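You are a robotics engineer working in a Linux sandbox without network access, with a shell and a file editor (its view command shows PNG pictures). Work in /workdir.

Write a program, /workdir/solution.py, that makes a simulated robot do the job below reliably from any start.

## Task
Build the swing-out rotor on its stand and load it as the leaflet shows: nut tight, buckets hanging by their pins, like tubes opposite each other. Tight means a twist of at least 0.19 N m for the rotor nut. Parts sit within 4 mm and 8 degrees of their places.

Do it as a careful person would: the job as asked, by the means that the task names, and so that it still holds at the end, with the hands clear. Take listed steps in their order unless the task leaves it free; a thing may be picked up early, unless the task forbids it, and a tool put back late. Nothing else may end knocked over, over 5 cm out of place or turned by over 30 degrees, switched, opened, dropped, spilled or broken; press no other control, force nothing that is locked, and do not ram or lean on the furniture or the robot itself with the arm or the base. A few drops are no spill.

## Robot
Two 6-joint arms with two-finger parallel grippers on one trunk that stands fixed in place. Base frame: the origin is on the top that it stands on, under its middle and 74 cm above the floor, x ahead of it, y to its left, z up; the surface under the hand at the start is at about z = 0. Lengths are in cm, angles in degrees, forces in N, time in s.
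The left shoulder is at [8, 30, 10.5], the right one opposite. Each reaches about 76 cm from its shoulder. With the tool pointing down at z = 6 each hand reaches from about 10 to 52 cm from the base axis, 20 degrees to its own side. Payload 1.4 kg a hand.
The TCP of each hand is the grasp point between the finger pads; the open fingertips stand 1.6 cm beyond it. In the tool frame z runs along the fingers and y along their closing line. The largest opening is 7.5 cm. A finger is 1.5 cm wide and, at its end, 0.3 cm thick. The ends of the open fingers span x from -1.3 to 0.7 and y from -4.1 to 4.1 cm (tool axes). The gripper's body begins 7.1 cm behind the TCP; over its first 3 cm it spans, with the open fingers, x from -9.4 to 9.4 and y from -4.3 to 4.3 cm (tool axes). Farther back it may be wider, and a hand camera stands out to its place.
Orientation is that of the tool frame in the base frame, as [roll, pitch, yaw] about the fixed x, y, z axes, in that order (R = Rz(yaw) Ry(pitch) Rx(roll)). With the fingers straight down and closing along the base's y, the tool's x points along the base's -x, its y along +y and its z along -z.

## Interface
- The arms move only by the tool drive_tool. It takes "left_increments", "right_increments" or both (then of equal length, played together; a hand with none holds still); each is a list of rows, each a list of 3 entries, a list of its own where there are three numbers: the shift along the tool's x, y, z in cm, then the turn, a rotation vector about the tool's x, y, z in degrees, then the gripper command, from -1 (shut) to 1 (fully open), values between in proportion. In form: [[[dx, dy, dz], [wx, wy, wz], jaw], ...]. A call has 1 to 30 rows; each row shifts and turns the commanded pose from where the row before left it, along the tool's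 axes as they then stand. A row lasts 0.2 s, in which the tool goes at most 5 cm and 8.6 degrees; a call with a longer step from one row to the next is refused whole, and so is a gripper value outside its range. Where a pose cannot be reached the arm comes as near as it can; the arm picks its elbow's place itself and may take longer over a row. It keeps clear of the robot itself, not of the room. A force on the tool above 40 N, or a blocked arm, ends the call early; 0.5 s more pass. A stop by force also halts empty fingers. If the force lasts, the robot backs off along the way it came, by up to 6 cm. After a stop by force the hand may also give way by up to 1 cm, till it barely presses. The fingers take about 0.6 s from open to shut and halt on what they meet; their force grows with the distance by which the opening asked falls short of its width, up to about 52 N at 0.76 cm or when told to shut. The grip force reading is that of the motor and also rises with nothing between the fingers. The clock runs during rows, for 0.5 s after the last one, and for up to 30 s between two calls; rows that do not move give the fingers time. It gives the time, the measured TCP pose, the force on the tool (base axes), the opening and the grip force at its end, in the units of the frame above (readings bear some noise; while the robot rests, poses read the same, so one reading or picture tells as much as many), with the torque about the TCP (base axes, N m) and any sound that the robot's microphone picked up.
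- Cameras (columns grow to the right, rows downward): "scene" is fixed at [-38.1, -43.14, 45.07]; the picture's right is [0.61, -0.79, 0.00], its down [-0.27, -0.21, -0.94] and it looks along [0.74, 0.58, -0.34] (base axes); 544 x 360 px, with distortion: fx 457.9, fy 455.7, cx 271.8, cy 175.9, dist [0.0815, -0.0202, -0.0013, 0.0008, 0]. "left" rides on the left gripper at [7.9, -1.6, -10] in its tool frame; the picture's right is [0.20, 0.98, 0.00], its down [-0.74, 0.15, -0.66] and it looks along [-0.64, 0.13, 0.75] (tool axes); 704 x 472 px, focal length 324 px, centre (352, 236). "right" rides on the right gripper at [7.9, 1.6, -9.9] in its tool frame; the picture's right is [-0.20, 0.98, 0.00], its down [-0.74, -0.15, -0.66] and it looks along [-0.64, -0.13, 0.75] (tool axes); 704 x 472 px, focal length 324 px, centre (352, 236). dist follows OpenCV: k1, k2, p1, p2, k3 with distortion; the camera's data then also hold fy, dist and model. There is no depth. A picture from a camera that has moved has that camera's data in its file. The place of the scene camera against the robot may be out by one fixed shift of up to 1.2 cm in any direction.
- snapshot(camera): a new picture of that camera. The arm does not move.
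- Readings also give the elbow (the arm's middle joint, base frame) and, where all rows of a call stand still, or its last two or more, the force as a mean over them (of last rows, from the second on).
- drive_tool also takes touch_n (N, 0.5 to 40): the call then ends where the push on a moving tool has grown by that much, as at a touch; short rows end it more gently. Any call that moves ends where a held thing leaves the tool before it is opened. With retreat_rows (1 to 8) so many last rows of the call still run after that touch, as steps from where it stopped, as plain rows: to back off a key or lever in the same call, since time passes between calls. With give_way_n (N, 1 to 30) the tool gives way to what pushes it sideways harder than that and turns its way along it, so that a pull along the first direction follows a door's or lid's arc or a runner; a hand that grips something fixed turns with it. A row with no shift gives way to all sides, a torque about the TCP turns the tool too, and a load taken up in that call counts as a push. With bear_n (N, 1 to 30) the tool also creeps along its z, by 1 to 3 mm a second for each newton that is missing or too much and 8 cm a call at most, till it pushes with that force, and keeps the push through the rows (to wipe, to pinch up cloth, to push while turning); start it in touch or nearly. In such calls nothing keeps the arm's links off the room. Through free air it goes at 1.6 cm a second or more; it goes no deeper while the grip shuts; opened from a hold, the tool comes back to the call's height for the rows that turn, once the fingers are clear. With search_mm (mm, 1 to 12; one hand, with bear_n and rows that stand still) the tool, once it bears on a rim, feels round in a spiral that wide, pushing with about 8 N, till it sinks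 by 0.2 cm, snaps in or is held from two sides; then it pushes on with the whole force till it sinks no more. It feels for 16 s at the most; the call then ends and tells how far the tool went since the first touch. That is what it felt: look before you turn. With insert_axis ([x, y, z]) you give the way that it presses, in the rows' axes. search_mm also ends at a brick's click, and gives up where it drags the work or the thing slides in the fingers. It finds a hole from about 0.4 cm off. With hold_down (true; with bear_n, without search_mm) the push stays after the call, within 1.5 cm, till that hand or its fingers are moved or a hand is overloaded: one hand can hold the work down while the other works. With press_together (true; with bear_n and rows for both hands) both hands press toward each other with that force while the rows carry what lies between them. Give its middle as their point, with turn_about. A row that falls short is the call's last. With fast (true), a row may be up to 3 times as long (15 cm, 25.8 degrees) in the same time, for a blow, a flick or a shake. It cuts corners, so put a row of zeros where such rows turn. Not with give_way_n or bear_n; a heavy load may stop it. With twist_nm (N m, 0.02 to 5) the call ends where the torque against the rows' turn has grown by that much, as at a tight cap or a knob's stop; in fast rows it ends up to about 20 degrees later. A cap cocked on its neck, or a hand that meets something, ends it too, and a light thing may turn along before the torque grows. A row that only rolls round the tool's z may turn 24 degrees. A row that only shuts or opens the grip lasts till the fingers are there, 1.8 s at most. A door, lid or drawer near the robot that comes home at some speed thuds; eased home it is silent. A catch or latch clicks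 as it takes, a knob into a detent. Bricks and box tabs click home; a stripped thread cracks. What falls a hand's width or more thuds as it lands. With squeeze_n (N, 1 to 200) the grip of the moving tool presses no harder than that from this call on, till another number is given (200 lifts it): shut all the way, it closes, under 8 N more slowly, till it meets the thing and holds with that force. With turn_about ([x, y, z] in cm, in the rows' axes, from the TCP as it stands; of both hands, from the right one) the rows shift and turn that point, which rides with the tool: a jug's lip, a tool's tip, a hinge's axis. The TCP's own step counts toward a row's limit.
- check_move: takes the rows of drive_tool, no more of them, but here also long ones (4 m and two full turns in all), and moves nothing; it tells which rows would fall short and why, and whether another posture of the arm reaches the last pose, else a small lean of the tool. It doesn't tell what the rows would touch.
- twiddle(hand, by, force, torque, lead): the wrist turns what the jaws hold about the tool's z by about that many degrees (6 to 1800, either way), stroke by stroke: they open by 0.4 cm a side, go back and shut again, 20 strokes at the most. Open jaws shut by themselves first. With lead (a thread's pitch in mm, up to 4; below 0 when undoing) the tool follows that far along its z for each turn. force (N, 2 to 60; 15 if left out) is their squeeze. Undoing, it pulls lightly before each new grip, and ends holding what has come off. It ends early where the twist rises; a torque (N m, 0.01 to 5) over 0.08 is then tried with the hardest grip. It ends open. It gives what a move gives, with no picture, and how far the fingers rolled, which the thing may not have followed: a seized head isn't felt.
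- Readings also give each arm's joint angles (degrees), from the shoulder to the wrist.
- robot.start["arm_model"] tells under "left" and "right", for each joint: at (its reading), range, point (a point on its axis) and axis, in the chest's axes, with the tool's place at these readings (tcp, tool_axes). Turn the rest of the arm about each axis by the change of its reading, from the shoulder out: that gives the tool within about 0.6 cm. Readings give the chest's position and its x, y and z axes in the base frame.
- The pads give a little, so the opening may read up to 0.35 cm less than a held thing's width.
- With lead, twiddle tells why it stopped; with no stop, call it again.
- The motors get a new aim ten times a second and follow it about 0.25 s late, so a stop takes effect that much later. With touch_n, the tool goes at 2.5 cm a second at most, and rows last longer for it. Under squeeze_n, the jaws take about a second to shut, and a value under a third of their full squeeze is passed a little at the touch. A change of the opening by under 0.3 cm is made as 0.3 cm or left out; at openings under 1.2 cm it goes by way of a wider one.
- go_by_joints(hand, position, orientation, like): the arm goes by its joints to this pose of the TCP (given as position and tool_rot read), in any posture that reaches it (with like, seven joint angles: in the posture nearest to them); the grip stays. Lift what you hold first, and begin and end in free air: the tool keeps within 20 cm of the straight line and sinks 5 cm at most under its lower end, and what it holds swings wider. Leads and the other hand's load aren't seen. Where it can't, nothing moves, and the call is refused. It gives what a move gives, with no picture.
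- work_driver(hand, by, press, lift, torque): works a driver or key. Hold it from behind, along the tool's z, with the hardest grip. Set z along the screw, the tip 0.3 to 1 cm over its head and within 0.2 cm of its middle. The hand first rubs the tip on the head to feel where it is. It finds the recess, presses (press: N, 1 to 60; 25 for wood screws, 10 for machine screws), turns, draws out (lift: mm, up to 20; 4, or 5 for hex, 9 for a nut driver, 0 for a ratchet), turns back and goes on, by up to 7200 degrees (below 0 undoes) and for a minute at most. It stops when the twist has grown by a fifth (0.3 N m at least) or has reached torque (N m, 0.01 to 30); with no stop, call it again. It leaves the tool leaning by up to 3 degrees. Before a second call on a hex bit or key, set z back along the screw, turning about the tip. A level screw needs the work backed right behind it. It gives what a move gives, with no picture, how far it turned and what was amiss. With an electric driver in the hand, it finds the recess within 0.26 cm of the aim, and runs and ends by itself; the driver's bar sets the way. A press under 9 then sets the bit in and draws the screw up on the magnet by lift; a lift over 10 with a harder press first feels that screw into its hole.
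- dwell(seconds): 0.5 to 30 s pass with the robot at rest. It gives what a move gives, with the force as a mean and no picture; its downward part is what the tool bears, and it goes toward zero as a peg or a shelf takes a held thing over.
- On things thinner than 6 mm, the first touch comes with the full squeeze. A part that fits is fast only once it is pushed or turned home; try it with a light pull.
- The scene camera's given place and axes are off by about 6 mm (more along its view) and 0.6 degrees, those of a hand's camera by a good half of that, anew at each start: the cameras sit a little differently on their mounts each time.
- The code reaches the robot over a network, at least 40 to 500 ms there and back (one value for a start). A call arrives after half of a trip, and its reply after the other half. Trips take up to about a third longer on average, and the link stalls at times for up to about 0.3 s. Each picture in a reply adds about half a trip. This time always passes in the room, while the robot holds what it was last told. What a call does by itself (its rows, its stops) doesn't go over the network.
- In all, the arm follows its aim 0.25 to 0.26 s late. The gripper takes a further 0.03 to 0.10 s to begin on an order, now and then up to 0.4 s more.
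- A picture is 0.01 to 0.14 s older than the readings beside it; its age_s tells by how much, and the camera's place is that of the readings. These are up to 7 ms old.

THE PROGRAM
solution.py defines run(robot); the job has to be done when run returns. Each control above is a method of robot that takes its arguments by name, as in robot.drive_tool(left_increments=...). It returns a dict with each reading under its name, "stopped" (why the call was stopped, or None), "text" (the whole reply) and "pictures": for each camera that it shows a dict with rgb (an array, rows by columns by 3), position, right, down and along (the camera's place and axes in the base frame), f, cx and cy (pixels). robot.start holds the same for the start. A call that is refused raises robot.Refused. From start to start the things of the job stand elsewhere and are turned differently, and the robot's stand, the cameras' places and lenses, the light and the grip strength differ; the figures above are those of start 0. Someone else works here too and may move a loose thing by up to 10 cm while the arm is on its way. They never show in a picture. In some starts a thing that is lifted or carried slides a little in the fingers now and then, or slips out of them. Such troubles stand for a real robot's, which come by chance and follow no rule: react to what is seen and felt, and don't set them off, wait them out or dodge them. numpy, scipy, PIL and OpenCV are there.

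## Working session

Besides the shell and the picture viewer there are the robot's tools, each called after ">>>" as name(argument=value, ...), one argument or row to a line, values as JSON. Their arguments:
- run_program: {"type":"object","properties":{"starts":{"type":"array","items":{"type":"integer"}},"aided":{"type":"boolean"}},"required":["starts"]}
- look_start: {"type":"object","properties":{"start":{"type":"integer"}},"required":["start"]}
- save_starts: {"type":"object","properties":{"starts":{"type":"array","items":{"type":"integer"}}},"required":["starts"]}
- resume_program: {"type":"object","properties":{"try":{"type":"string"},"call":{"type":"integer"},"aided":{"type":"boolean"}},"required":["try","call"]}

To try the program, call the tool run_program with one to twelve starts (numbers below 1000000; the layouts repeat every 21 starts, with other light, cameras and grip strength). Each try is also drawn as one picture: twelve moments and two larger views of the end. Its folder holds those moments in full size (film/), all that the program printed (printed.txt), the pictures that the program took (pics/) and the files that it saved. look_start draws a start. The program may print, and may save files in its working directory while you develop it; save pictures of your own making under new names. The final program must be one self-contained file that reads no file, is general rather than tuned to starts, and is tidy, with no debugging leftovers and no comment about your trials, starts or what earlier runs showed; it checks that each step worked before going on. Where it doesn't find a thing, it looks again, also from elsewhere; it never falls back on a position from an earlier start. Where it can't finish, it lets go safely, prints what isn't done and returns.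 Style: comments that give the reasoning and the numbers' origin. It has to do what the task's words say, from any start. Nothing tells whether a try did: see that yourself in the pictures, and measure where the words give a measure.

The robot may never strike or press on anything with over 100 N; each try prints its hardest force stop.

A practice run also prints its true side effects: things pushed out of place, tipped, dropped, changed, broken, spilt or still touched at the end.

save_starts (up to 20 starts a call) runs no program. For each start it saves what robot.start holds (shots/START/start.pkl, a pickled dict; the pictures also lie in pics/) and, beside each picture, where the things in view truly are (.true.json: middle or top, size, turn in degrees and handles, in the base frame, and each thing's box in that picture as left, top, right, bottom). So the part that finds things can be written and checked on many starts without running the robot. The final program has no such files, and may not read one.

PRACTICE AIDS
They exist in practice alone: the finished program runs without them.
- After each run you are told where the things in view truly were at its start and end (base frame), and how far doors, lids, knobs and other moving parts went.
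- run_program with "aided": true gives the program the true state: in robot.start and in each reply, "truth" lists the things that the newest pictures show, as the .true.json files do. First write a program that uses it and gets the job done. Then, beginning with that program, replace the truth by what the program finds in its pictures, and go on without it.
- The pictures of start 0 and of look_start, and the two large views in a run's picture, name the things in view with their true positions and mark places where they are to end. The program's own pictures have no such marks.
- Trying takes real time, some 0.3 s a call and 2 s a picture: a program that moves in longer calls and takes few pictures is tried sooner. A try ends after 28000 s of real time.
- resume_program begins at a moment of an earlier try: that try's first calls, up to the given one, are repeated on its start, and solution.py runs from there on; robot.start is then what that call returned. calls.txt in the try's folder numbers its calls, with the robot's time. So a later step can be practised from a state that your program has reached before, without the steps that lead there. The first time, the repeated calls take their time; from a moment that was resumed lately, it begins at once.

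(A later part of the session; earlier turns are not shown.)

```bash
cd /workdir && cat src/i_look.py src/g_arm.py
```

```text
# ---------------------------------------------------------------------------- looking

# Postures for looking round, as Planner.posture() gives them for the left arm. On the near ring
# the fingertips stay over the tallest parts (12.5 cm) and well short of the leaflet.
NEAR_RING, FAR_RING = (17, 16.5, 0, 4), (27, 21, 0, 14)
NEAR_BEARINGS = {"left": (-15, -50, -85, 20, 60, 105), "right": (0, -45, -90, -20, 45)}
FAR_BEARINGS = {"left": (75, 42, 12, -18, -50), "right": (10, -22, -55)}
BACKLASH = spread(0.2, 0.4)  # the play in the joints shifts a hand by some millimetres, unread
ASKEW = spread(0.35, 4)  # a part that may not have gone right into its seat


def slacks_of(thing):
    """How a thing can have moved since it was seen last, in its own axes; the likelier way first."""
    if isinstance(thing.parent, Hand):  # it can slide and turn in the plane of the pads
        to_own = in_axes(thing.local).T @ lever(thing.local[:3, 3] - PAD)
        return [to_own @ spread((0.35, 0.04, 0.35), (0.7, 6, 1.5)) @ to_own.T]
    if thing.seat:
        return [play_of(thing.shape) if thing.checked else ASKEW]
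    if thing.shape is STAND:
        return [spread((0.5, 0.5, 0.1), (0.2, 0.2, 0)), spread(0, (0, 0, 6))]
    return [resting(thing.shape, thing.frame, 0.5, 0.12)]


class Lookout:
    """Keeps the map up to date, and moves the arms through it."""

    def __init__(self, robot):
        self.robot = robot
        self.arms = [Arm(robot, side) for side in ("left", "right")]
        self.world = None
        self.planner = Planner()
        self.last_seen = {}

    def snapshot(self, arm):
        return Picture(self.robot.snapshot(camera=arm.side)["pictures"][arm.side], arm)

    def survey(self):
        """Looks round with both hands, learns their errors and maps the table."""
        pictures = []
        for arm in self.arms:  # nothing is known yet, so straight up and in, then along the ring
            arm.begin()
            here = self.planner.posture(arm, arm.read)
            way = [here, (here[0], here[1], 16, here[3], 8), (here[0], 24, 19, 0, 12)]
            for k, posture in enumerate([*((b, *NEAR_RING) for b in NEAR_BEARINGS[arm.side]), PARKED]):
                way.append(mirrored(arm, posture))
                legs = [self.planner.leg(*np.array(pair)) for pair in zip(way, way[1:])]
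                arm.follow(self.planner.tools_at(arm, np.vstack(legs)), OPEN if k < 3 else 0.0)
                way = way[-1:]
                pictures.append(self.snapshot(arm))
                if k < 3:
                    arm.eye.calibrate(pictures[-1])
            arm.parked = True
        self.map_from(pictures)
        for arm in self.arms:
            for bearing in FAR_BEARINGS[arm.side]:
                goal = self.planner.tools_at(arm, [mirrored(arm, (bearing, *FAR_RING))])
                if self.planner.room(arm, goal, 0.0)[0] > 3:
                    self.move(arm, goal[0])
                    pictures.append(self.snapshot(arm))
        self.map_from(pictures)

    def go_through(self, pictures, shapes):
        """Measures the known things in these pictures, and adds those of these kinds that are new."""
        world = self.world
        for thing in world.things:
            thing.merit = 0.0
        for picture in pictures:
            world.begin(picture)
            for thing in world.in_view(picture, 75):
                seen = world.measure(picture, [thing], picture.hand.rest, [BACKLASH])
                thing.merit += 0 if seen is None else 1 if seen else -0.7
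                if seen and not shapes:
                    world.turn(picture, thing)
            for shape in shapes:
                world.discover(picture, shape)
            picture.colours.clear()
        for shape in PARTS:
            for rank, thing in enumerate(sorted(world.of(shape), key=lambda thing: -thing.merit)):
                if thing.merit <= 0 or rank >= shape.count + bool(shapes):
                    world.things.remove(thing)

    def learn_errors(self, pictures):
        """Begins a map with the parts that can't be mistaken. Tells how well the pictures agree."""
        self.world = self.planner.world = Map(self.arms)
        self.go_through(pictures, (SLEEVE, BUCKET, STAND))
        return sum(thing.merit - 1 for thing in self.world.things)

    def map_from(self, pictures):
        """Makes the map afresh from these pictures."""
        postures = [arm.read for arm in self.arms]
        for arm in self.arms:
            own = [picture for picture in pictures if picture.hand is arm]
            for picture in own:
                picture.mask_hand()
            tints = sorted((picture.greenest() for picture in own), key=sum)
            arm.eye.table_tint = np.median(tints[:len(tints) * 2 // 3], 0)
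        # A wrong fit among the first would mislead all later ones, so several orders are tried.
        orders = [pictures, pictures[::-1], pictures[1::2] + pictures[::2]]
        self.learn_errors(max(orders, key=self.learn_errors))
        world = self.world
        world.things.clear()
        world.find_leaflet(pictures)
        self.go_through(pictures, PARTS)
        self.go_through(pictures, ())
        self.place_rack()
        world.table = world.from_above(pictures, TABLE)
        world.find_wall()
        for arm, read in zip(self.arms, postures):
            arm.read = read

    def place_rack(self):
        """The rack is not looked for: its tubes stand in a row along its middle."""
        tubes = [tube for tube in self.world.of(*TUBES) if not tube.parent and not lies(tube.frame)]
        if len(tubes) == 4:
            places = np.array([tube.place * (1, 1, 0) for tube in tubes])
            row = np.linalg.svd(places - places.mean(0))[2][0]
            frame = upright(places.mean(0), math.degrees(math.atan2(row[1], row[0])))
            rack = self.world.of(RACK) or [self.world.add(RACK, frame, spread(0, 0))]
            rack[0].local = frame

    def lose(self, thing):
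        self.last_seen[thing.shape] = thing.place
        self.world.things.remove(thing)

    def missing(self):
        return [shape for shape in PARTS if len(self.world.of(shape)) < shape.count]

    def look(self, arm, *wanted):
        """Takes a picture and measures all in it. Tells for each wanted thing if it was seen."""
        world, picture = self.world, self.snapshot(arm)
        world.begin(picture)
        things = [thing for thing in world.in_view(picture, 45) if thing.shape is not LEAFLET]
        # All that stands is first laid on the picture together, and then the stand with its load:
        # many edges at once don't catch on their neighbours, as those of one part may.
        at_rest = [thing for thing in things if not isinstance(thing.parent, Hand)]
        if len(at_rest) > 1:
            world.measure(picture, at_rest, arm.rest, [BACKLASH])
        seated = [thing for thing in things if thing.checked]
        seen = {}
        if seated:
            stand = seated[0].bearers[-1]
            seen[stand] = world.measure(picture, [stand, *seated], stand.slot, slacks_of(stand))
        for thing in things:
            sought = thing in wanted and not thing.checked
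            if thing in seen:
                world.measure(picture, [thing])
            else:
                seen[thing] = world.measure(picture, [thing], thing.slot, slacks_of(thing), sought)
            if seen[thing]:
                thing.merit = 1.0
                world.turn(picture, thing)
            elif seen[thing] is False and thing.shape is STAND:
                world.find_again(picture, thing)
            elif seen[thing] is False and not thing.parent:
                # It may only be hidden by an arm, unless the bare table shows in its place.
                bare = picture.share_of(TABLE, thing.frame[None], thing.shape.inside)[0] > 0.4
                thing.merit = min(thing.merit, 1) - 0.6 * bare - 1.1 * sought
                if thing.merit < 0:
                    self.lose(thing)
        for shape in self.missing():
            world.discover(picture, shape, fallen=True)
        self.place_rack()
        return [seen.get(thing) for thing in wanted]

    def move(self, arm, goal, opening=None):
        """Takes an arm to a pose by a free way, once the other one is out of the way."""
        for other in self.arms:
            if other is not arm:
                self.park(other)
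        self.travel(arm, goal, opening)

    def travel(self, arm, goal, opening=None):
        gap = arm.gap if opening is None else max(arm.gap, opening)
        arm.follow(self.planner.route(arm, goal, gap), opening)

    def park(self, arm):
        if not arm.parked:
            self.travel(arm, self.planner.parking(arm))
            arm.parked = True

    def viewpoints(self):
        """Arms and tool poses to look from, over all that stands."""
        found = []
        for arm in self.arms:
            tools = self.planner.tools_at(arm, [
                mirrored(arm, (bearing, out, height, yaw, pitch))
                for bearing in range(-105, 121, 15) for yaw in (-75, -35, 0, 35, 75)
                for out, height, pitch in ((16, 16.5, 5), (26, 17, 6), (27, 22, 18), (37, 19, 22),
                                           (47, 19, 36))])
            tools = tools[self.planner.leeway(arm, tools) > 2]
            found += [(arm, tool) for tool in tools[self.planner.room(arm, tools, 0.0) > 1.5]]
        return found

    def search(self, shapes):
        """Looks for missing parts, each time from where most of the likely places are in view.

        Tells if all parts of these kinds are then in the map.
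        """
        if not set(shapes) & set(self.missing()):
            return True
        spots = TABLE_GRID[(TABLE_GRID % 2 == 0).all(1) & (self.world.table.ravel() > -0.9)]
        chance = 0.02 + sum(np.exp(-(norm(spots - self.last_seen[shape] * (1, 1, 0)) / 14) ** 2)
                            for shape in shapes if shape in self.last_seen)
        chance = chance * np.where(norm(spots - (25, 15, 0)) < 52, 1, 0.1)
        views, clear = self.viewpoints(), []
        for arm, tool in views:  # the camera sees 47 by 36 degrees to a side; its hand hides the top
            x, y, z = carry(inv(tool @ arm.eye.mount), spots).T
            clear.append((abs(x) < 0.95 * z) & (y > -0.62 * z) & (y < 0.6 * z)
                         & ((y < -0.1 * z) | (abs(x) > 0.4 * z)) & (z < 42))
        clear = np.array(clear, np.float32)
        for _ in range(18):
            best = (clear @ chance).argmax()
            chance, clear[best] = chance * (1 - 0.75 * clear[best]), 0
            try:
                self.move(*views[best], 0.0)
            except NoWay:
                continue
            self.look(views[best][0])
            if not set(shapes) & set(self.missing()):
                return True
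        return False
# ---------------------------------------------------------------------------- moving an arm

class Arm(Hand):
    """Drives one arm through true poses."""

    # A swing that dies away leaves each joint in the middle of its band of friction.
    SHAKE = np.repeat((2.0, -1.5, 1.1, -0.8, 0.5, -0.25, 0.0), 2)
    SHAKE_AXES = unit(np.array(list(itertools.product((1, 2, 3), range(-3, 4), range(-3, 4))), float))
    DROP = 1.2  # the last stretch of every approach leads down, so that friction acts alike

    def __init__(self, robot, side):
        super().__init__(robot.start, side)
        self.robot = robot
        self.aim = self.read  # the commanded pose, which the rows' increments add to
        self.lag = np.zeros(6)  # by how much the aim must lead, coming down; in outward_axes()
        self.opening, self.squeeze = OPEN, 200
        self.gap = robot.start[side + "_finger_gap"]
        self.load = None
        self.parked = False

    def take_in(self, reply):
        self.reply = reply
        self.read, self.gap = self.pose_in(reply), reply[self.side + "_finger_gap"]
        self.twist = reply[self.side + "_ft_torque"][2]  # about the vertical

    def begin(self):
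        """The commanded pose is not told, so this sets it: a little over the present one."""
        start, aim = self.robot.start, raised(self.read, 2.0)
        try:
            self.take_in(self.robot.go_by_joints(hand=self.side, position=aim[:3, 3].tolist(),
                                                 orientation=start[self.side + "_tool_rot"],
                                                 like=start[self.side + "_joint angles"]))
            self.aim = self.read if self.reply["stopped"] else aim
        except self.robot.Refused:
            pass  # then it is within a centimetre of the reading, which arrive() makes up for

    def rows(self, aims):
        steps = inv(np.array([self.aim, *aims[:-1]])) @ np.array(aims)
        jaw = float(2 * self.opening / OPEN - 1)
        return {self.side + "_increments": [[step[:3, 3].tolist(), rotvec(step).tolist(), jaw]
                                            for step in steps]}

    def reaches(self, tool):
        """Asks the robot, which keeps a margin of its own from its body."""
        return "fall short" not in self.robot.check_move(**self.rows(self.aims_for([tool])))["text"]

    def play(self, aims):
        """Commands one pose a row. Returns why the robot stopped early, if it did."""
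        self.parked = False
        for first in range(0, len(aims), 30):
            part = aims[first:first + 30]
            try:
                self.take_in(self.robot.drive_tool(**self.rows(part), squeeze_n=self.squeeze))
            except self.robot.Refused as refusal:
                return str(refusal)
            self.aim = part[-1]
            if self.reply["stopped"] or "out of reach" in self.reply["text"]:
                self.aim = self.read
                return self.reply["stopped"] or "out of reach"
        return None

    def outward_axes(self, tools):
        """Turns a step in axes that swing with the arm (x outward, z up) into the base's axes."""
        x, y, _ = (tools[..., :3, 3] - self.linkage.base).T
        return in_axes(rot(np.multiply.outer(np.degrees(np.arctan2(y, x)), EZ)))

    def aims_for(self, tools):
        reads = self.to_read(np.array(tools))
        steps = self.outward_axes(reads) @ self.lag
        return pose(reads[:, :3, 3] + steps[:, :3], rot(steps[:, 3:]) @ reads[:, :3, :3])

    def run(self, aims):
        """Plays aims, with further rows between those too far apart, and comes to rest."""
        aims = [self.aim, *aims]
        stopped = self.play([*(aim for pair in zip(aims, aims[1:]) for aim in between(*pair, 4, 8)),
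                             aims[-1]])
        if self.load and not self.holds():
            raise Trouble(f"the {self.load.shape.name} has slipped out of the fingers")
        if stopped:
            raise Trouble(f"the {self.side} arm was stopped: {stopped}")

    def holds(self):
        """Whether the load is still between the fingers, if only by a narrower part of it."""
        return self.gap > 0.55 * GRIPS[self.load.shape].width

    def follow(self, tools, opening=None):
        self.opening = self.opening if opening is None else opening
        self.run(self.aims_for(tools))
        if norm(self.true()[:3, 3] - tools[-1][:3, 3]) > 2.5:
            self.aim = self.read
            raise Trouble(f"the {self.side} arm fell short")
        # Over hundreds of calls the sum of the increments drifts from the robot's own by some
        # millimetres. In free air the reading is unbiased, so the sum is drawn toward it.
        tcp = self.aim[:3, 3]
        self.aim = nudged(self.aim, 0.2 * step_between(self.aim, self.read, tcp), tcp)

    def rise(self, height):
        """Moves straight up; slowly at first, while a part may still be in its hole."""
        self.run(raised(self.aim, np.r_[np.arange(0.3, height, 0.9), height]))

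    def sink(self, depth):
        self.run(raised(self.aim, np.linspace(0, -depth, int(abs(depth) / 0.4) + 3)[1:]))

    def set_opening(self, opening):
        self.opening = min(opening, OPEN)
        self.run([self.aim])

    def shut(self, squeeze):
        self.squeeze, self.opening = squeeze, 0.0
        self.run([self.aim] * 2)

    def shake(self, aim, pivot, amounts):
        """Aims that swing about the pivot, round the axis that stirs all joints best."""
        joints = lever(pivot - aim[:3, 3]) @ self.effects(aim[None])[0, :, :6]
        swing = self.linkage.solve(aim[None])[2][0, 1]  # the shoulder's axis
        axes = self.SHAKE_AXES @ np.array([swing, np.cross(swing, EZ), EZ])
        stir = abs(np.linalg.pinv(joints, 1e-3)[:, 3:] @ axes.T).min(0)
        axis = axes[stir.argmax()] * min(0.8 / stir.max(), 1.8)
        return [about(pivot, amount * axis) @ aim for amount in amounts]

    def arrive(self, goal, pivot, within, tries=4):
        """Comes down to a pose until the pivot, which rides with the tool, is that near its place."""
        miss = step_between(self.true(), goal, pivot)
        for attempt in range(tries):
            aim = self.aims_for([goal])[0]
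            top = raised(aim, self.DROP)
            above = raised(self.aim, max(top[2, 3] - self.aim[2, 3], 0))
            # A small miss is mended without the swing, which scatters by half a millimetre itself.
            rough = norm(miss[:2]) > 0.22 or norm(miss[3:]) > 1.3
            swing = self.shake(top, pivot + self.DROP * EZ, self.SHAKE) if rough else []
            self.run([above, top, *swing, *raised(aim, self.DROP * np.array([0.7, 0.4, 0.2, 0.07, 0]))])
            miss = step_between(self.true(), goal, pivot)
            self.lag += self.outward_axes(goal).T @ lever(goal[:3, 3] - pivot) @ miss
            if norm(self.lag[:3]) > 2.0 or norm(self.lag[3:]) > 5:  # more than friction does
                self.lag = np.zeros(6)
                raise Trouble(f"the {self.side} hand is held back")
            if norm(miss[:3] * (1, 1, 0.4)) < within and norm(miss[3:]) < 0.6 + 6 * within:
                return
```

```bash
cd /workdir && sed -n 1,330p src/j_job.py
```

```text
# ---------------------------------------------------------------------------- the job

class Seat(collections.namedtuple("Seat", "parent local entry mouth within keyed", defaults=[True])):
    """A place for a part, at `local` in the parent thing's frame (or on the table).

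    The part passes over the parent when it is `entry` higher, and begins to fit at `mouth`
    higher, where it should be `within` that much of the middle. If `keyed`, its turn matters.
    """

    @property
    def frame(self):
        """Upright under the mouth, even if the parent is a bucket that hangs a little askew."""
        if not self.parent:
            return self.local
        frame = self.parent.frame @ self.local
        return upright(carry(frame, self.mouth * EZ) - self.mouth * EZ, yaw_of(frame))

    @property
    def deep(self):
        """Whether it is a long smooth bore, which guides the part by itself."""
        return self.mouth > 5

    @property
    def chain(self):
        return [self.parent, *self.parent.bearers] if self.parent else []

    def in_view(self, arm, tool):
        """Whether its mouth is well inside the picture's near edge, 36 degrees off the middle."""
        _, down, along = carry(inv(tool @ arm.eye.mount), carry(self.frame, self.mouth * EZ))
        return down > -0.6 * along


ROTOR_LEVEL = SHOULDER + COLLAR.height
WASHER_LEVEL = ROTOR_LEVEL + ROTOR.height
NUT_LEVEL = WASHER_LEVEL + WASHER.height
THREAD = 0.8  # the nut drops on to the stud until it is this far from the washer
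TWIST = 0.29  # N m beyond friction: 0.19 is asked, and the stand begins to spin at about 0.8
SLEEVE_FLOOR, TUBE_FLOOR = 0.8, 0.6  # of a sleeve in its bucket, and of a tube in its sleeve
ORDER = ([COLLAR], [ROTOR], [WASHER], [NUT], [BUCKET], [SLEEVE], TUBES)
SPARE_ROUNDS = 14  # for troubles, in each step of the leaflet
HOVER = 1.4  # the room under a part, or under the fingertips, before they come down


def clearance(shape, frame):
    """How high a hand rises from its grip for the fingertips to be well over the part."""
    return HOVER + (shape.radius + 0.8 if lies(frame) else shape.height - GRIPS[shape].floor)


def pick_lift(shape, frame):
    """How high a hand stands over its grip to look, and to draw the part out."""
    return RACK.height + 1 if shape in TUBES and not lies(frame) else clearance(shape, frame)


def spot_at(frame, keyed=False):
    """A place on the table to set a part down on for a while."""
    return Seat(None, frame, 0.5, 0.0, 0.5, keyed)


def home_of(thing):
    """The place where a part stands now: on the table, or in a hole of the rack."""
    frame, depth = upright(thing.place, yaw_of(thing.frame)), RACK.height - TUBE_FOOT
    return Seat(None, frame, depth + 0.5, depth, 0.15) if thing.shape in TUBES else spot_at(frame)


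def slant_cost(shape, pitch):
    """What a hand's pitch costs in fitting a part: the camera must look down on the close fits.

    Past 33 degrees it loses sight of a tube's tip, but that finds its hole from 5 mm off.
    """
    cost = np.where(pitch > 33, 3.0, 0.0) if shape in TUBES else np.where(pitch > 47, np.inf, 0.0)
    return np.where((pitch < -25) | (pitch > 78), np.inf, cost)


class Job(Lookout):
    inspected = tight = reviewed = False
    fruitless = 0  # searches
    targets = ()  # the seats still to try for the held part, the best first
    target = None  # the one that it is being fitted into

    def seats_for(self, shape):
        """The free seats for this kind of part, farthest first, as a hand reaches over the near."""
        world = self.world
        if shape is BUCKET:
            place = pose((FORK_RADIUS, 0, FORK_FLOOR + PIN_RADIUS - PIN_HEIGHT))
            seats = [Seat(world.of(ROTOR)[0], upright((0, 0, 0), yaw) @ place, 6.3, 1.0, 0.06)
                     for yaw in range(0, 360, 90)]
        elif shape is SLEEVE or shape in TUBES:
            holder, floor, within = ((BUCKET, SLEEVE_FLOOR, 0.06) if shape is SLEEVE
                                     else (SLEEVE, TUBE_FLOOR, 0.15))
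            seats = [Seat(thing, pose(floor * EZ), holder.height - floor, holder.height - floor,
                          within) for thing in world.of(holder) if thing.seat]
        else:
            level, mouth, within = {COLLAR: (SHOULDER, SHAFT_TOP, 0.09),
                                    ROTOR: (ROTOR_LEVEL, SHAFT_TOP, 0.05),
                                    WASHER: (WASHER_LEVEL, STUD_TOP, 0.05),
                                    NUT: (NUT_LEVEL + THREAD, STUD_TOP, 0.05)}[shape]
            seats = [Seat(world.of(STAND)[0], pose(level * EZ), STUD_TOP - level, mouth - level,
                          within)]
        done = [thing for thing in world.of(*(TUBES if shape in TUBES else [shape])) if thing.seat]

        def allowed(seat):
            # Seats side by side are 9 cm apart, opposite ones 12.7. Like tubes go opposite.
            apart = [(norm(seat.frame[:2, 3] - thing.place[:2]), thing.shape) for thing in done]
            return all(distance > 4 and (shape not in TUBES or (distance > 11) == (other is shape))
                       for distance, other in apart)

        return sorted(filter(allowed, seats), key=self.nearness)

    def nearness(self, seat):
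        return -norm(seat.frame[:3, 3] - self.arms[0].linkage.base)

    def under(self, seat):
        """What a seat rests on: the grips are made to pass it closely."""
        on_stand = seat.parent and seat.parent.shape is STAND
        return [thing for thing in self.world.things
                if thing is seat.parent or (on_stand and thing.parent is seat.parent)]

    def merits(self, arm, thing, frame=None, seat=None):
        """The merit of each grip on a part: where it stands or would stand, or in a seat."""
        shape = thing.shape
        frame = seat.frame if seat else thing.frame if frame is None else frame
        lift = seat.entry + HOVER if seat else pick_lift(shape, frame)
        skip = [thing, *self.under(seat)] if seat else [thing, thing.parent]
        return self.planner.merit(arm, grips_on(shape, frame), lift, GRIPS[shape].width + SLACK, skip)

    def free_spots(self, thing, radius):
        """Spots on the table with this much room and some to spare, to set a part down on."""
        width = int(4 * radius + 8)
        table = cv2.blur(self.world.table, (width, width)).ravel()
        spots = TABLE_GRID[(table > -0.1) & (TABLE_GRID % 2 == 0).all(1)]
        for other in self.world.things:
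            if other is not thing:
                spots = spots[other.distance(spots) > radius + 3.5 + 3 * (other.shape is STAND)]
        return spots[norm(spots - MAST_PLACE) > 14 + radius]

    def handovers(self, thing, period, picks, ends):
        """Options, as plan() lists them, to set a part down for the other hand or a better grip."""
        last = max(self.arms, key=lambda arm: ends[arm].max())
        spots = self.free_spots(thing, thing.shape.radius)
        for arm in (arm for arm in self.arms if np.isfinite(picks[arm].max())):
            cost = sum((norm(spots - each.linkage.base * (1, 1, 0)) - best) ** 2
                       for each, best in ((last, 28), (arm, 33 + 10 * (arm is last))))
            for _ in range(min(5, len(spots))):
                spot = spots[cost.argmin()]
                cost[norm(spots - spot) < 5] = np.inf
                there = {each: self.merits(each, thing, upright(spot)) for each in {arm, last}}
                for k in range(int(period // 10) or 1):
                    put, take = (np.roll(there[each], -k, 0) if period else
                                 over_turns(there[each], 0) for each in (arm, last))
                    rest = (take + ends[last]).max() / 2 - 2.5
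                    yield ((picks[arm] + over_turns(put, period)) / 2 + rest, arm,
                           spot_at(upright(spot, YAWS[k]), period > 0))

    def plan(self, thing, seat):
        """The best way to take a part toward its seat: merit, arm, grip and where it goes next."""
        shape, fallen = thing.shape, lies(thing.frame)
        period = shape.period if thing.turn_known else 0
        picks = {arm: self.merits(arm, thing) for arm in self.arms}
        tools = grips_on(shape, thing.frame)
        for arm, tool in thing.failed:
            apart = norm(rotvec((tools @ inv(tool)).reshape(-1, 4, 4))).reshape(tools.shape[:2])
            picks[arm] -= 3 * np.exp(-(apart / 25) ** 2)
        ends = {arm: over_turns(self.merits(arm, thing, seat=seat), period)
                - slant_cost(shape, PITCHES) for arm in self.arms}
        if fallen:  # to stand it up the hand tips by a right angle, and should then slant little
            final = LYING_PITCHES + np.c_[[90, -90]]
            for arm, end in ends.items():
                if shape in TUBES:
                    ends[arm] = np.interp(final, PITCHES, np.maximum(end.max(0), -20), -20, -20)
                else:  # with the head behind the hand, the fingers' broad side would meet a pin
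                    ends[arm] = -(abs(final) + (final < 0) * (12 + 40 * (shape is BUCKET))) / 4
        options = [(picks[arm] + ends[arm], arm, seat) for arm in self.arms]
        if shape not in TUBES and not fallen and max(merits.max() for merits, *_ in options) < 4:
            options += self.handovers(thing, period, picks, ends)
        merits, arm, target = max(options, key=lambda option: option[0].max())
        return merits.max(), arm, np.unravel_index(merits.argmax(), merits.shape), target

    def inspect(self, thing, enough, others=()):
        """Looks at a thing from close by and from different sides, until it was seen often enough.

        For each picture that showed it, tells which of the others were seen.
        """
        sightings, used = [], []
        for _ in range(enough + 3):
            top = max(each.place[2] + each.shape.height for each in [thing, *others])
            tools = pose([*thing.place[:2], top + 3], hand_axes(YAWS[:, None], PITCHES))
            merits = np.array([self.planner.merit(arm, tools, 1.3, OPEN, ()) for arm in self.arms])
            for yaw in used:
                merits -= 2 * np.exp(-(wrap(YAWS - yaw) / 35) ** 2)[:, None]
            if not np.isfinite(merits.max()):
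                break
            arm, yaw, pitch = np.unravel_index(merits.argmax(), merits.shape)
            used.append(YAWS[yaw])
            self.move(self.arms[arm], tools[yaw, pitch], OPEN)
            seen, *rest = self.look(self.arms[arm], thing, *others)
            sightings += [rest] if seen else []
            if len(sightings) == enough or thing not in self.world.things:
                break
        return sightings

    def headroom(self, arm, tool, gap, least, *skip):
        """How far a hand can go straight up from a pose: at best until it is over all parts."""
        lifts = np.arange(least, max(12.5 - tool[2, 3], least + 0.5), 1.0)
        tools = raised(tool, lifts)
        free = (self.planner.leeway(arm, tools) > 2) & (self.planner.room(arm, tools, gap, None, skip) > 0.5)
        return lifts[max(np.cumprod(free).sum() - 1, 0)]

    def pick(self, arm, thing, grip):
        """Takes a part. Returns False, with empty hand, if it stands otherwise than planned."""
        shape, planned, turn_known = thing.shape, thing.frame, thing.turn_known
        width, floor, squeeze = GRIPS[shape]
        low = clearance(shape, planned)
        high = self.headroom(arm, grips_on(shape, planned)[grip], width + SLACK,
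                             pick_lift(shape, planned), thing)
        for k, lift in enumerate([high, low] if high > low + 2 else [low]):
            goal = raised(grips_on(shape, thing.frame)[grip], lift)
            if k == 0:
                self.move(arm, goal, width + SLACK)
            else:
                arm.follow([goal])
            seen = self.look(arm, thing)[0]
            if seen is False or (seen is None and lift == low):
                raise Trouble(f"the {shape.name} is not where it was")
            change = step_between(planned, thing.frame, thing.landmark)
            turned = (shape.period or lies(planned)) and abs(change[5]) > 10
            if norm(change[:3]) > 1.2 or turned or thing.turn_known != turn_known:
                return False
        if not turn_known and not lies(planned):
            raise Trouble(f"the pins of the {shape.name} are not seen")
        if not arm.reaches(raised(grips_on(shape, thing.frame)[grip], -0.3)):
            raise Trouble(f"the arm does not get down to the {shape.name}")
        for _ in range(3):
            goal = grips_on(shape, thing.frame)[grip]
            arm.arrive(goal, goal[:3, 3], 0.12, tries=2)
            if self.look(arm, thing)[0] is False:
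                raise Trouble(f"the {shape.name} has moved away")
            miss = grips_on(shape, thing.frame)[grip][:3, 3] - arm.true()[:3, 3]
            if norm(miss[:2]) < 0.22 and abs(miss[2]) < 0.12:
                break
        local = inv(arm.true()) @ thing.frame
        arm.shut(squeeze)
        if abs(arm.gap - width + 0.1) > 0.45:
            raise Trouble(f"the fingers missed the {shape.name}")
        # The pads set the part midway between them, and parallel to them.
        held, from_pads = carry(local, (floor + 0.7) * EZ), lever(-(floor + 0.7) * EZ)
        straighten = about(held, np.degrees(np.cross(local[:3, 2], EY) * -local[1, 2]))
        self.world.put(thing, arm, pose(-held[1] * EY) @ straighten @ local,
                       from_pads @ spread(0.08, 2.0 if shape in TUBES else 1.2) @ from_pads.T)
        arm.load, thing.seat, thing.checked, self.target = thing, None, False, None
        arm.rise(high)
        return True

    def turned(self, arm, seat):
        """The seat in the turn in which the held part is best brought there; None if it can't be."""
        shape, local = arm.load.shape, arm.load.local
        if seat.mouth and slant_cost(shape, math.degrees(math.atan2(-local[0, 2], -local[2, 2]))) > 9:
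            return None
        turns = pose(axes=rot(np.outer(np.arange(0, 360, seat.keyed and shape.period or 10), EZ)))
        merits = self.planner.merit(arm, seat.frame @ turns @ inv(local), seat.entry + HOVER,
                                    arm.gap + 1.0, self.under(seat))
        if not np.isfinite(merits.max()):
            return None
        return seat._replace(local=seat.local @ turns[merits.argmax()])

    def bring(self, arm, seat):
        """Brings the held part over its seat. Returns the seat in the turn that is to be used."""
        tool = raised(seat.frame @ inv(arm.load.local), seat.entry + HOVER)
        if seat.parent and not seat.in_view(arm, tool):
            # A long part in a slanting hand hides its seat, so first look from farther back.
            ahead = heading(hand_angles(tool)[0])
            views = np.array([pose(up * EZ - back * ahead) @ tool
                              for back in (3, 6, 9, 12, 15) for up in (0, 1.5, 3, 5, -3)])
            good = ((self.planner.leeway(arm, views) > 2)
                    & (self.planner.room(arm, views, arm.gap, arm.load) > 0.6)
                    & [seat.in_view(arm, view) for view in views])
            if good.any():
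                self.move(arm, views[good.argmax()])
                self.sight(arm, seat)
        for _ in range(2):  # once more if the part or its seat turns out to have shifted
            seat = self.target = self.turned(arm, seat)
            if not seat:
                raise Trouble(f"the {arm.load.shape.name} has slid too far in the fingers")
            self.move(arm, raised(seat.frame @ inv(arm.load.local), seat.entry + HOVER))
            self.sight(arm, seat)
            miss = step_between(arm.load.frame, raised(seat.frame, seat.entry + HOVER),
                                arm.load.place)
            if norm(miss[:3]) < 1.2 and norm(miss[3:5]) < 4:
                break
        return seat

    def sight(self, arm, seat):
        """Measures the held part and its seat in one picture."""
        self.world.loosen(arm.load, 0.001 * slacks_of(arm.load)[0] + spread(0.01, 0.1))
        seen = self.look(arm, arm.load, *seat.chain)
        if seen[0] is False:  # it may have swung far
            self.world.loosen(arm.load, 8 * slacks_of(arm.load)[0])
            seen = self.look(arm, arm.load, *seat.chain)
        if not seen[0] and seat.mouth:  # unseen, it can only be set down on the table
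            self.targets = [each for k, each in enumerate(self.targets) if k < 1 or not each.mouth]
            raise Trouble(f"the {arm.load.shape.name} is not seen in the hand")
        if False in seen[1:] and not any(seen[1:]):
            raise Trouble(f"the {seat.parent.shape.name} is not where it was")

    def line_up(self, arm, seat, height):
        """Holds the part this high over its seat, and corrects until a picture agrees."""
        for _ in range(4):
            wanted = raised(seat.frame, height)
            arm.arrive(wanted @ inv(arm.load.local), wanted[:3, 3], seat.within)
            self.sight(arm, seat)
            miss = step_between(arm.load.frame, raised(seat.frame, height), arm.load.place)
            twist = abs(miss[5]) if arm.load.shape.period and seat.mouth else 0
            if norm(miss[:2]) < 1.3 * seat.within and norm(miss[3:5]) < 1.5 and twist < 1:
                break

    @staticmethod
    def height_over(arm, seat):
        return arm.load.landmark[2] - carry(seat.frame, arm.load.shape.landmark)[2]

    def lower(self, arm, seat, level):
        """Lowers the held part to a level over its seat. Tells if it got there."""
        start = self.height_over(arm, seat)
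        for asked in np.linspace(start, level, max(int((start - level) / 1.3), 0) + 2)[1:]:
            arm.sink(self.height_over(arm, seat) - asked)
            # The arm gives way by 1 cm to 10 N, so a part that is held up is pressed gently.
            for size in (0.1, 0.2, 0.3, None):
                height = self.height_over(arm, seat)
                if height < asked + 0.22:
                    break
                if size is None:
                    return False
```

```bash
cd /workdir && sed -n 331,660p src/j_job.py
```

```text
                self.wiggle(arm, size)
                if height < seat.mouth - 0.2:  # it is in its hole, so friction holds it back
                    arm.sink(np.clip(self.height_over(arm, seat) - asked, 0, 0.35))
        return True

    @staticmethod
    def wiggle(arm, size):
        """Feels round for the hole, rocking the part so that it does not jam."""
        aim, place, angles = arm.aim, arm.load.place, np.arange(12) * 60.0
        rocked = arm.shake(aim, place, 1.2 * np.sin(np.radians(angles * 1.5 + 45)))
        twists = 16 * size * (arm.load.shape.period > 0) * np.sin(np.radians(angles / 2))
        arm.run([*(pose(size * heading(angle)) @ about(place, twist * EZ) @ each
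                   for angle, twist, each in zip(angles, twists, rocked)), aim])

    def push_home(self, arm, seat):
        """Lowers a part that is lined up all the way. Tells if it went in."""
        thing = arm.load
        if not self.lower(arm, seat, max(seat.mouth - 0.7, 0)):
            return False
        # A part slides the last millimetre of a deep bore by itself. One that was held up may have
        # slid between the fingers instead, and a tube swings aside unfelt, so it is checked early.
        for level in [seat.mouth - 2] * (thing.shape in TUBES) + [0.1 if seat.deep else -0.05]:
            self.lower(arm, seat, level)
            seen = self.look(arm, thing, *seat.chain)[0]
            aside = norm(carry(inv(thing.frame) @ seat.frame, seat.mouth * EZ)[:2])
            if (seen is False or aside > 0.7
                    or self.height_over(arm, seat) > level + (0.5 if seat.deep else 0.35)):
                return False
        return True

    def insert(self, arm, seat):
        """Puts the held part into its seat. Returns the seat in the turn that the part has."""
        seat = self.bring(arm, seat)
        if not seat.mouth:
            self.line_up(arm, seat, 0.7)
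            arm.sink(self.height_over(arm, seat) + 0.2)
            return seat
        for _ in range(3):
            if seat.entry > seat.mouth + 1:
                self.line_up(arm, seat._replace(within=0.12), seat.entry + 0.3)
            self.line_up(arm, seat, seat.mouth + 0.2 + seat.within)
            if self.push_home(arm, seat):
                return seat
            arm.rise(max(seat.mouth + 0.5 - self.height_over(arm, seat), 0.3))
            self.sight(arm, seat)
        raise Trouble(f"the {arm.load.shape.name} does not go into its place")

    def note_released(self, arm, seat):
        thing, arm.load = arm.load, None
        thing.seat, thing.merit = seat if seat.parent else None, 1.0
        self.world.put(thing, seat.parent, seat.local, play_of(thing.shape) if seat.parent
                       else resting(thing.shape, seat.local, 0.4))

    def let_go(self, arm, seat):
        """Opens, draws back, and looks how the part sits."""
        thing = arm.load
        arm.set_opening(arm.gap + 1.1)
        self.note_released(arm, seat)
        arm.rise(clearance(thing.shape, thing.frame))
        if self.look(arm, thing, *seat.chain)[0]:
            thing.checked = self.sits(thing)

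    @staticmethod
    def sits(thing):
        """Whether a part is in its seat, by a stricter measure than the task's 4 mm and 8 degrees."""
        if not thing.seat:
            return False
        off = carry(thing.local, thing.shape.landmark) - carry(thing.seat.local, thing.shape.landmark)
        return norm(off[:2]) < 0.3 and off[2] < 0.3 and (thing.seat.deep or tilt_of(thing.local) < 5)

    def ways_down(self, arm):
        """Spots in easy reach for the held part: to stand on, or to lie on, ready for a new grip."""
        shape, base = arm.load.shape, arm.linkage.base * (1, 1, 0)

        def some(radius):
            spots = self.free_spots(arm.load, radius)
            cost = abs(norm(spots - base) - 32) + 0.2 * norm(spots - self.world.of(STAND)[0].place)
            return spots[np.argsort(cost + 12 * self.planner.random.random(len(spots)))[:25]]

        standing, lying = [spot_at(upright(spot)) for spot in some(shape.radius)], []
        for spot in some(shape.height / 2 - 1.5) if shape.fallen else ():
            # The wrist tips back far enough for the next grip only if the part lies across the arm.
            for axis in shape.fallen.axes[abs(shape.fallen.axes @ unit(spot - base) - 0.2) < 0.09]:
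                tip = rot(math.degrees(math.acos(axis[2])) * unit(np.cross(EZ, axis)))
                lying.append(spot_at(pose(spot + shape.fallen.level * EZ, tip) @ pose(-shape.middle)))
        return lying + standing if shape in TUBES else standing + lying

    def place(self, arm):
        """Puts the held part into the first of its targets that this grip allows, or down."""
        for targets in (self.targets, self.ways_down(arm)):
            while targets:
                seat = self.turned(arm, targets.pop(0))
                if seat:
                    return self.let_go(arm, self.insert(arm, seat))
        raise Trouble(f"there is no place to put the {arm.load.shape.name}")

    def transfer(self, thing, seat):
        """Brings a part to a seat, or a step nearer to it. Tells if there is a way to do so."""
        merit, arm, grip, target = self.plan(thing, seat)
        if not np.isfinite(merit):
            return False
        tool = grips_on(thing.shape, thing.frame)[grip]
        if not thing.parent and not lies(thing.frame):
            thing.homes = [home_of(thing)]
        # If the target will not do, another seat may; else the part is put back and taken anew.
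        self.targets = [target, target, *self.seats_for(thing.shape), *thing.homes]
        try:
            if self.pick(arm, thing, grip):
                self.place(arm)
        except Trouble:
            thing.failed.append((arm, tool))
            self.inspected &= thing.shape is not ROTOR  # the shaft's turn may be mistaken
            raise
        return True

    def fit_one(self, shapes):
        """Brings one part of these kinds to its seat, or a step nearer to it."""
        pairs = [(thing, seat) for shape in shapes for seat in self.seats_for(shape)
                 for thing in self.world.of(shape) if not thing.seat]
        pairs.sort(key=lambda pair: (round(self.nearness(pair[1]), 1),
                                     norm(pair[0].place - self.arms[0].linkage.base)))
        if not any(self.transfer(*pair) for pair in pairs):
            raise Trouble(f"no {shapes[0].name} can be {'reached' if pairs else 'found'}")

    def check(self, thing):
        """Finds out how a part sits that was let go over its seat, and sets it anew if need be."""
        if not self.inspect(thing, 2):  # it may have stayed at the mouth
            self.world.put(thing, thing.parent, raised(thing.seat.local, thing.seat.mouth), ASKEW)
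            if not self.inspect(thing, 2):
                self.lose(thing)
                raise Trouble(f"the {thing.shape.name} is not in its place")
        thing.checked = self.sits(thing)
        if not thing.checked:
            self.transfer(thing, thing.seat)
            raise Trouble(f"the {thing.shape.name} did not sit right")

    def stroke_for(self, nut):
        """The arm, first yaw, pitch and sweep of the best clockwise stroke round the nut."""
        seat = nut.seat._replace(local=pose(NUT_LEVEL * EZ), entry=THREAD + 1)
        merits = np.array([self.merits(arm, nut, seat=seat) for arm in self.arms])
        worst = np.minimum.accumulate([np.roll(merits, k, 1) for k in range(19)])
        worst = worst + 1.2 * np.sqrt(np.arange(19))[:, None, None, None]
        steps, arm, yaw, pitch = np.unravel_index(worst.argmax(), worst.shape)
        if steps < 3:
            raise Trouble("there is no room to turn the nut")
        return self.arms[arm], yaw, pitch, 10.0 * steps

    def nut_height(self, arm, nut):
        """Measures how far the nut still is from the washer."""
        self.world.loosen(nut, spread((0.01, 0.01, 0.07), 0.2))
        if not self.look(arm, nut, nut.parent)[0]:
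            nut.checked = False
            raise Trouble("the nut is not seen on its stud")
        return nut.local[2, 3] - NUT_LEVEL

    def tighten(self):
        """Runs the nut down, stroke by stroke, until the hand has twice felt the twist asked."""
        nut, opening = self.world.of(NUT)[0], GRIPS[NUT].width + SLACK
        arm, yaw, pitch, sweep = self.stroke_for(nut)
        turns = np.linspace(0, -sweep, int(sweep / 7.5) + 1)

        def tools():
            first = grips_on(NUT, upright(nut.place, yaw_of(nut.parent.frame)))[yaw, pitch]
            return np.array([about(nut.place, turn * EZ) @ first for turn in turns])

        at = len(turns) // 2
        self.move(arm, raised(tools()[at], NUT.height + 1), opening)
        self.nut_height(arm, nut)
        # The fingers slip at about 0.015 N m for each newton of squeeze, which spares the thread.
        squeeze, idle, felt = 30, [0.1], 0
        # The thread's pitch is 1.25 mm, so 6.5 turns lead down; twice as many are allowed.
        for _ in range(int(13 * 360 / sweep)):
            arm.follow(tools()[at::-1])
            height = self.nut_height(arm, nut)
            arm.arrive(tools()[0], nut.place, 0.15, tries=2)
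            arm.shut(squeeze)
            aims = arm.aims_for(raised(tools(), -0.25 if height > THREAD - 0.15 else -0.08))
            # Fingers that slip for long climb off the nut, so near its seat it goes row by row.
            at, stride, twists = 0, 1 if height < 0.3 else 6, []
            while at < len(aims) - 1 and felt < 2 and sum(each > TWIST / 2 for each in twists) < 4:
                arm.run(aims[at + 1:at + stride + 1])
                at = min(at + stride, len(aims) - 1)
                twists.append(arm.twist - np.median(idle))
                felt += twists[-1] > TWIST
                if twists[-1] < TWIST / 2:
                    idle.append(arm.twist)
            arm.set_opening(opening)
            if felt == 2:
                arm.rise(NUT.height + 1)
                if self.nut_height(arm, nut) > 0.25:
                    raise Trouble("the nut jams before it is down")
                nut.seat, self.tight = nut.seat._replace(local=pose(NUT_LEVEL * EZ)), True
                return
            squeeze += 8 * (max(twists) > TWIST / 2)
        raise Trouble("the nut does not get tight")

    def recover(self):
        """After a trouble: finds out what the hands still hold, and lifts them straight clear."""
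        for arm in self.arms:
            if arm.parked:
                continue
            arm.play([arm.aim] * 3)
            if arm.load and not arm.holds():
                seat = self.target
                if seat and norm(arm.load.place[:2] - seat.frame[:2, 3]) < 1:
                    self.note_released(arm, seat)  # it may well have dropped into its place
                else:
                    self.lose(arm.load)
                    arm.load = None
            if not arm.load and arm.opening == 0 and arm.gap > 0.4:
                arm.set_opening(arm.gap + 1.1)
            lifts = np.arange(0.5, 12, 0.5)
            tools = raised(arm.true(), lifts)
            room = np.minimum(self.planner.room(arm, tools, arm.gap, arm.load), 1.2)
            reached = np.cumprod(self.planner.leeway(arm, tools) > 1)
            arm.rise(lifts[np.argmax(np.where(reached, room + 0.3 * np.minimum(lifts, 3), -9))])

    def lacking(self, shapes):
        """How many parts of these kinds are not in their seats."""
        return sum(shape.count - sum(bool(thing.seat) for thing in self.world.of(shape))
                   for shape in shapes)

    def open_step(self):
        """The kinds of part of the first step that is not done; None if all are."""
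        return next((shapes for shapes in ORDER
                     if self.lacking(shapes) or (NUT in shapes and not self.tight)), None)

    def undone(self):
        if not self.world:
            return ["all"]
        steps = [f"{self.lacking([shape])} x {shape.name}" for shapes in ORDER for shape in shapes
                 if self.lacking([shape])]
        return steps + ["tightening the nut"] * (not self.tight) or ["the last check"]

    def advance(self):
        """Does the next thing that is due. Returns False once there is none."""
        holding = [arm for arm in self.arms if arm.load]
        unchecked = [thing for thing in self.world.things if thing.seat and not thing.checked]
        shapes = self.open_step()
        if holding:
            self.place(holding[0])
        elif unchecked:
            self.check(unchecked[0])
        elif not shapes:
            if self.reviewed:
                return False
            self.reviewed = True
            self.review()
        elif not self.world.of(STAND)[0].turn_known or not self.inspected:
            self.inspected = len(self.inspect(self.world.of(STAND)[0], 2)) > 0
            if not (self.inspected and self.world.of(STAND)[0].turn_known):
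                raise Trouble("the stand's shaft is not seen")
        elif NUT in shapes and any(nut.seat for nut in self.world.of(NUT)):
            self.tighten()
        else:
            if self.fruitless < 4 and not self.search(shapes):
                self.fruitless += 1
            self.fit_one(shapes)
        return True

    def work(self):
        rounds, shaken = collections.Counter(), False
        while True:
            shapes = self.open_step() or TUBES
            rounds[shapes[0]] += 1
            if rounds[shapes[0]] > SPARE_ROUNDS + 3 * sum(shape.count for shape in shapes):
                raise Stuck("too much has gone wrong")
            try:
                if shaken:
                    self.recover()
                shaken = False
                if not self.advance():
                    return
            except Trouble as trouble:
                print(trouble)
                shaken = True

    def review(self):
        """Looks over the loaded rotor from two sides. Only the tubes can still be set anew."""
        parts = [thing for thing in self.world.things if thing.seat]
        sightings = self.inspect(self.world.of(STAND)[0], 2, parts)
        for thing, seen in zip(parts, zip(*sightings)):
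            gone = thing.shape in TUBES and False in seen and not any(seen)
            if gone or not self.sits(thing):
                print(f"a {thing.shape.name} does not look right")
                thing.checked = thing.shape not in TUBES

    def build(self):
        self.survey()
        self.search(PARTS)
        if not self.world.of(STAND):
            raise Stuck("the stand is not found")
        self.work()

    def leave(self):
        """Sets down what a hand still holds, and takes both hands clear."""
        for arm in self.arms:
            self.targets = list(arm.load.homes) if arm.load else []
            for _ in range(3 * bool(arm.load)):
                with contextlib.suppress(Trouble):
                    self.recover()
                    if arm.load:
                        self.place(arm)
            if arm.load:  # all else has failed, so it is let go as low as there is room for
                lifts = np.arange(0, -20, -0.5)
                room = self.planner.room(arm, raised(arm.true(), lifts), arm.gap, arm.load)
                with contextlib.suppress(Trouble):
                    arm.sink(-lifts[np.argmax(room < 0.3)])
                arm.load, arm.opening = None, min(arm.gap + 1.1, OPEN)
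        for arm in 2 * self.arms:
            with contextlib.suppress(Trouble):
                self.recover()
                self.park(arm)


def run(robot):
    job = Job(robot)
    try:
        job.build()
        print("The rotor is built and loaded.")
    except (Stuck, Trouble) as reason:
        print(f"Given up: {reason}. Not done: {', '.join(job.undone())}.")
    if job.world:
        job.leave()
```

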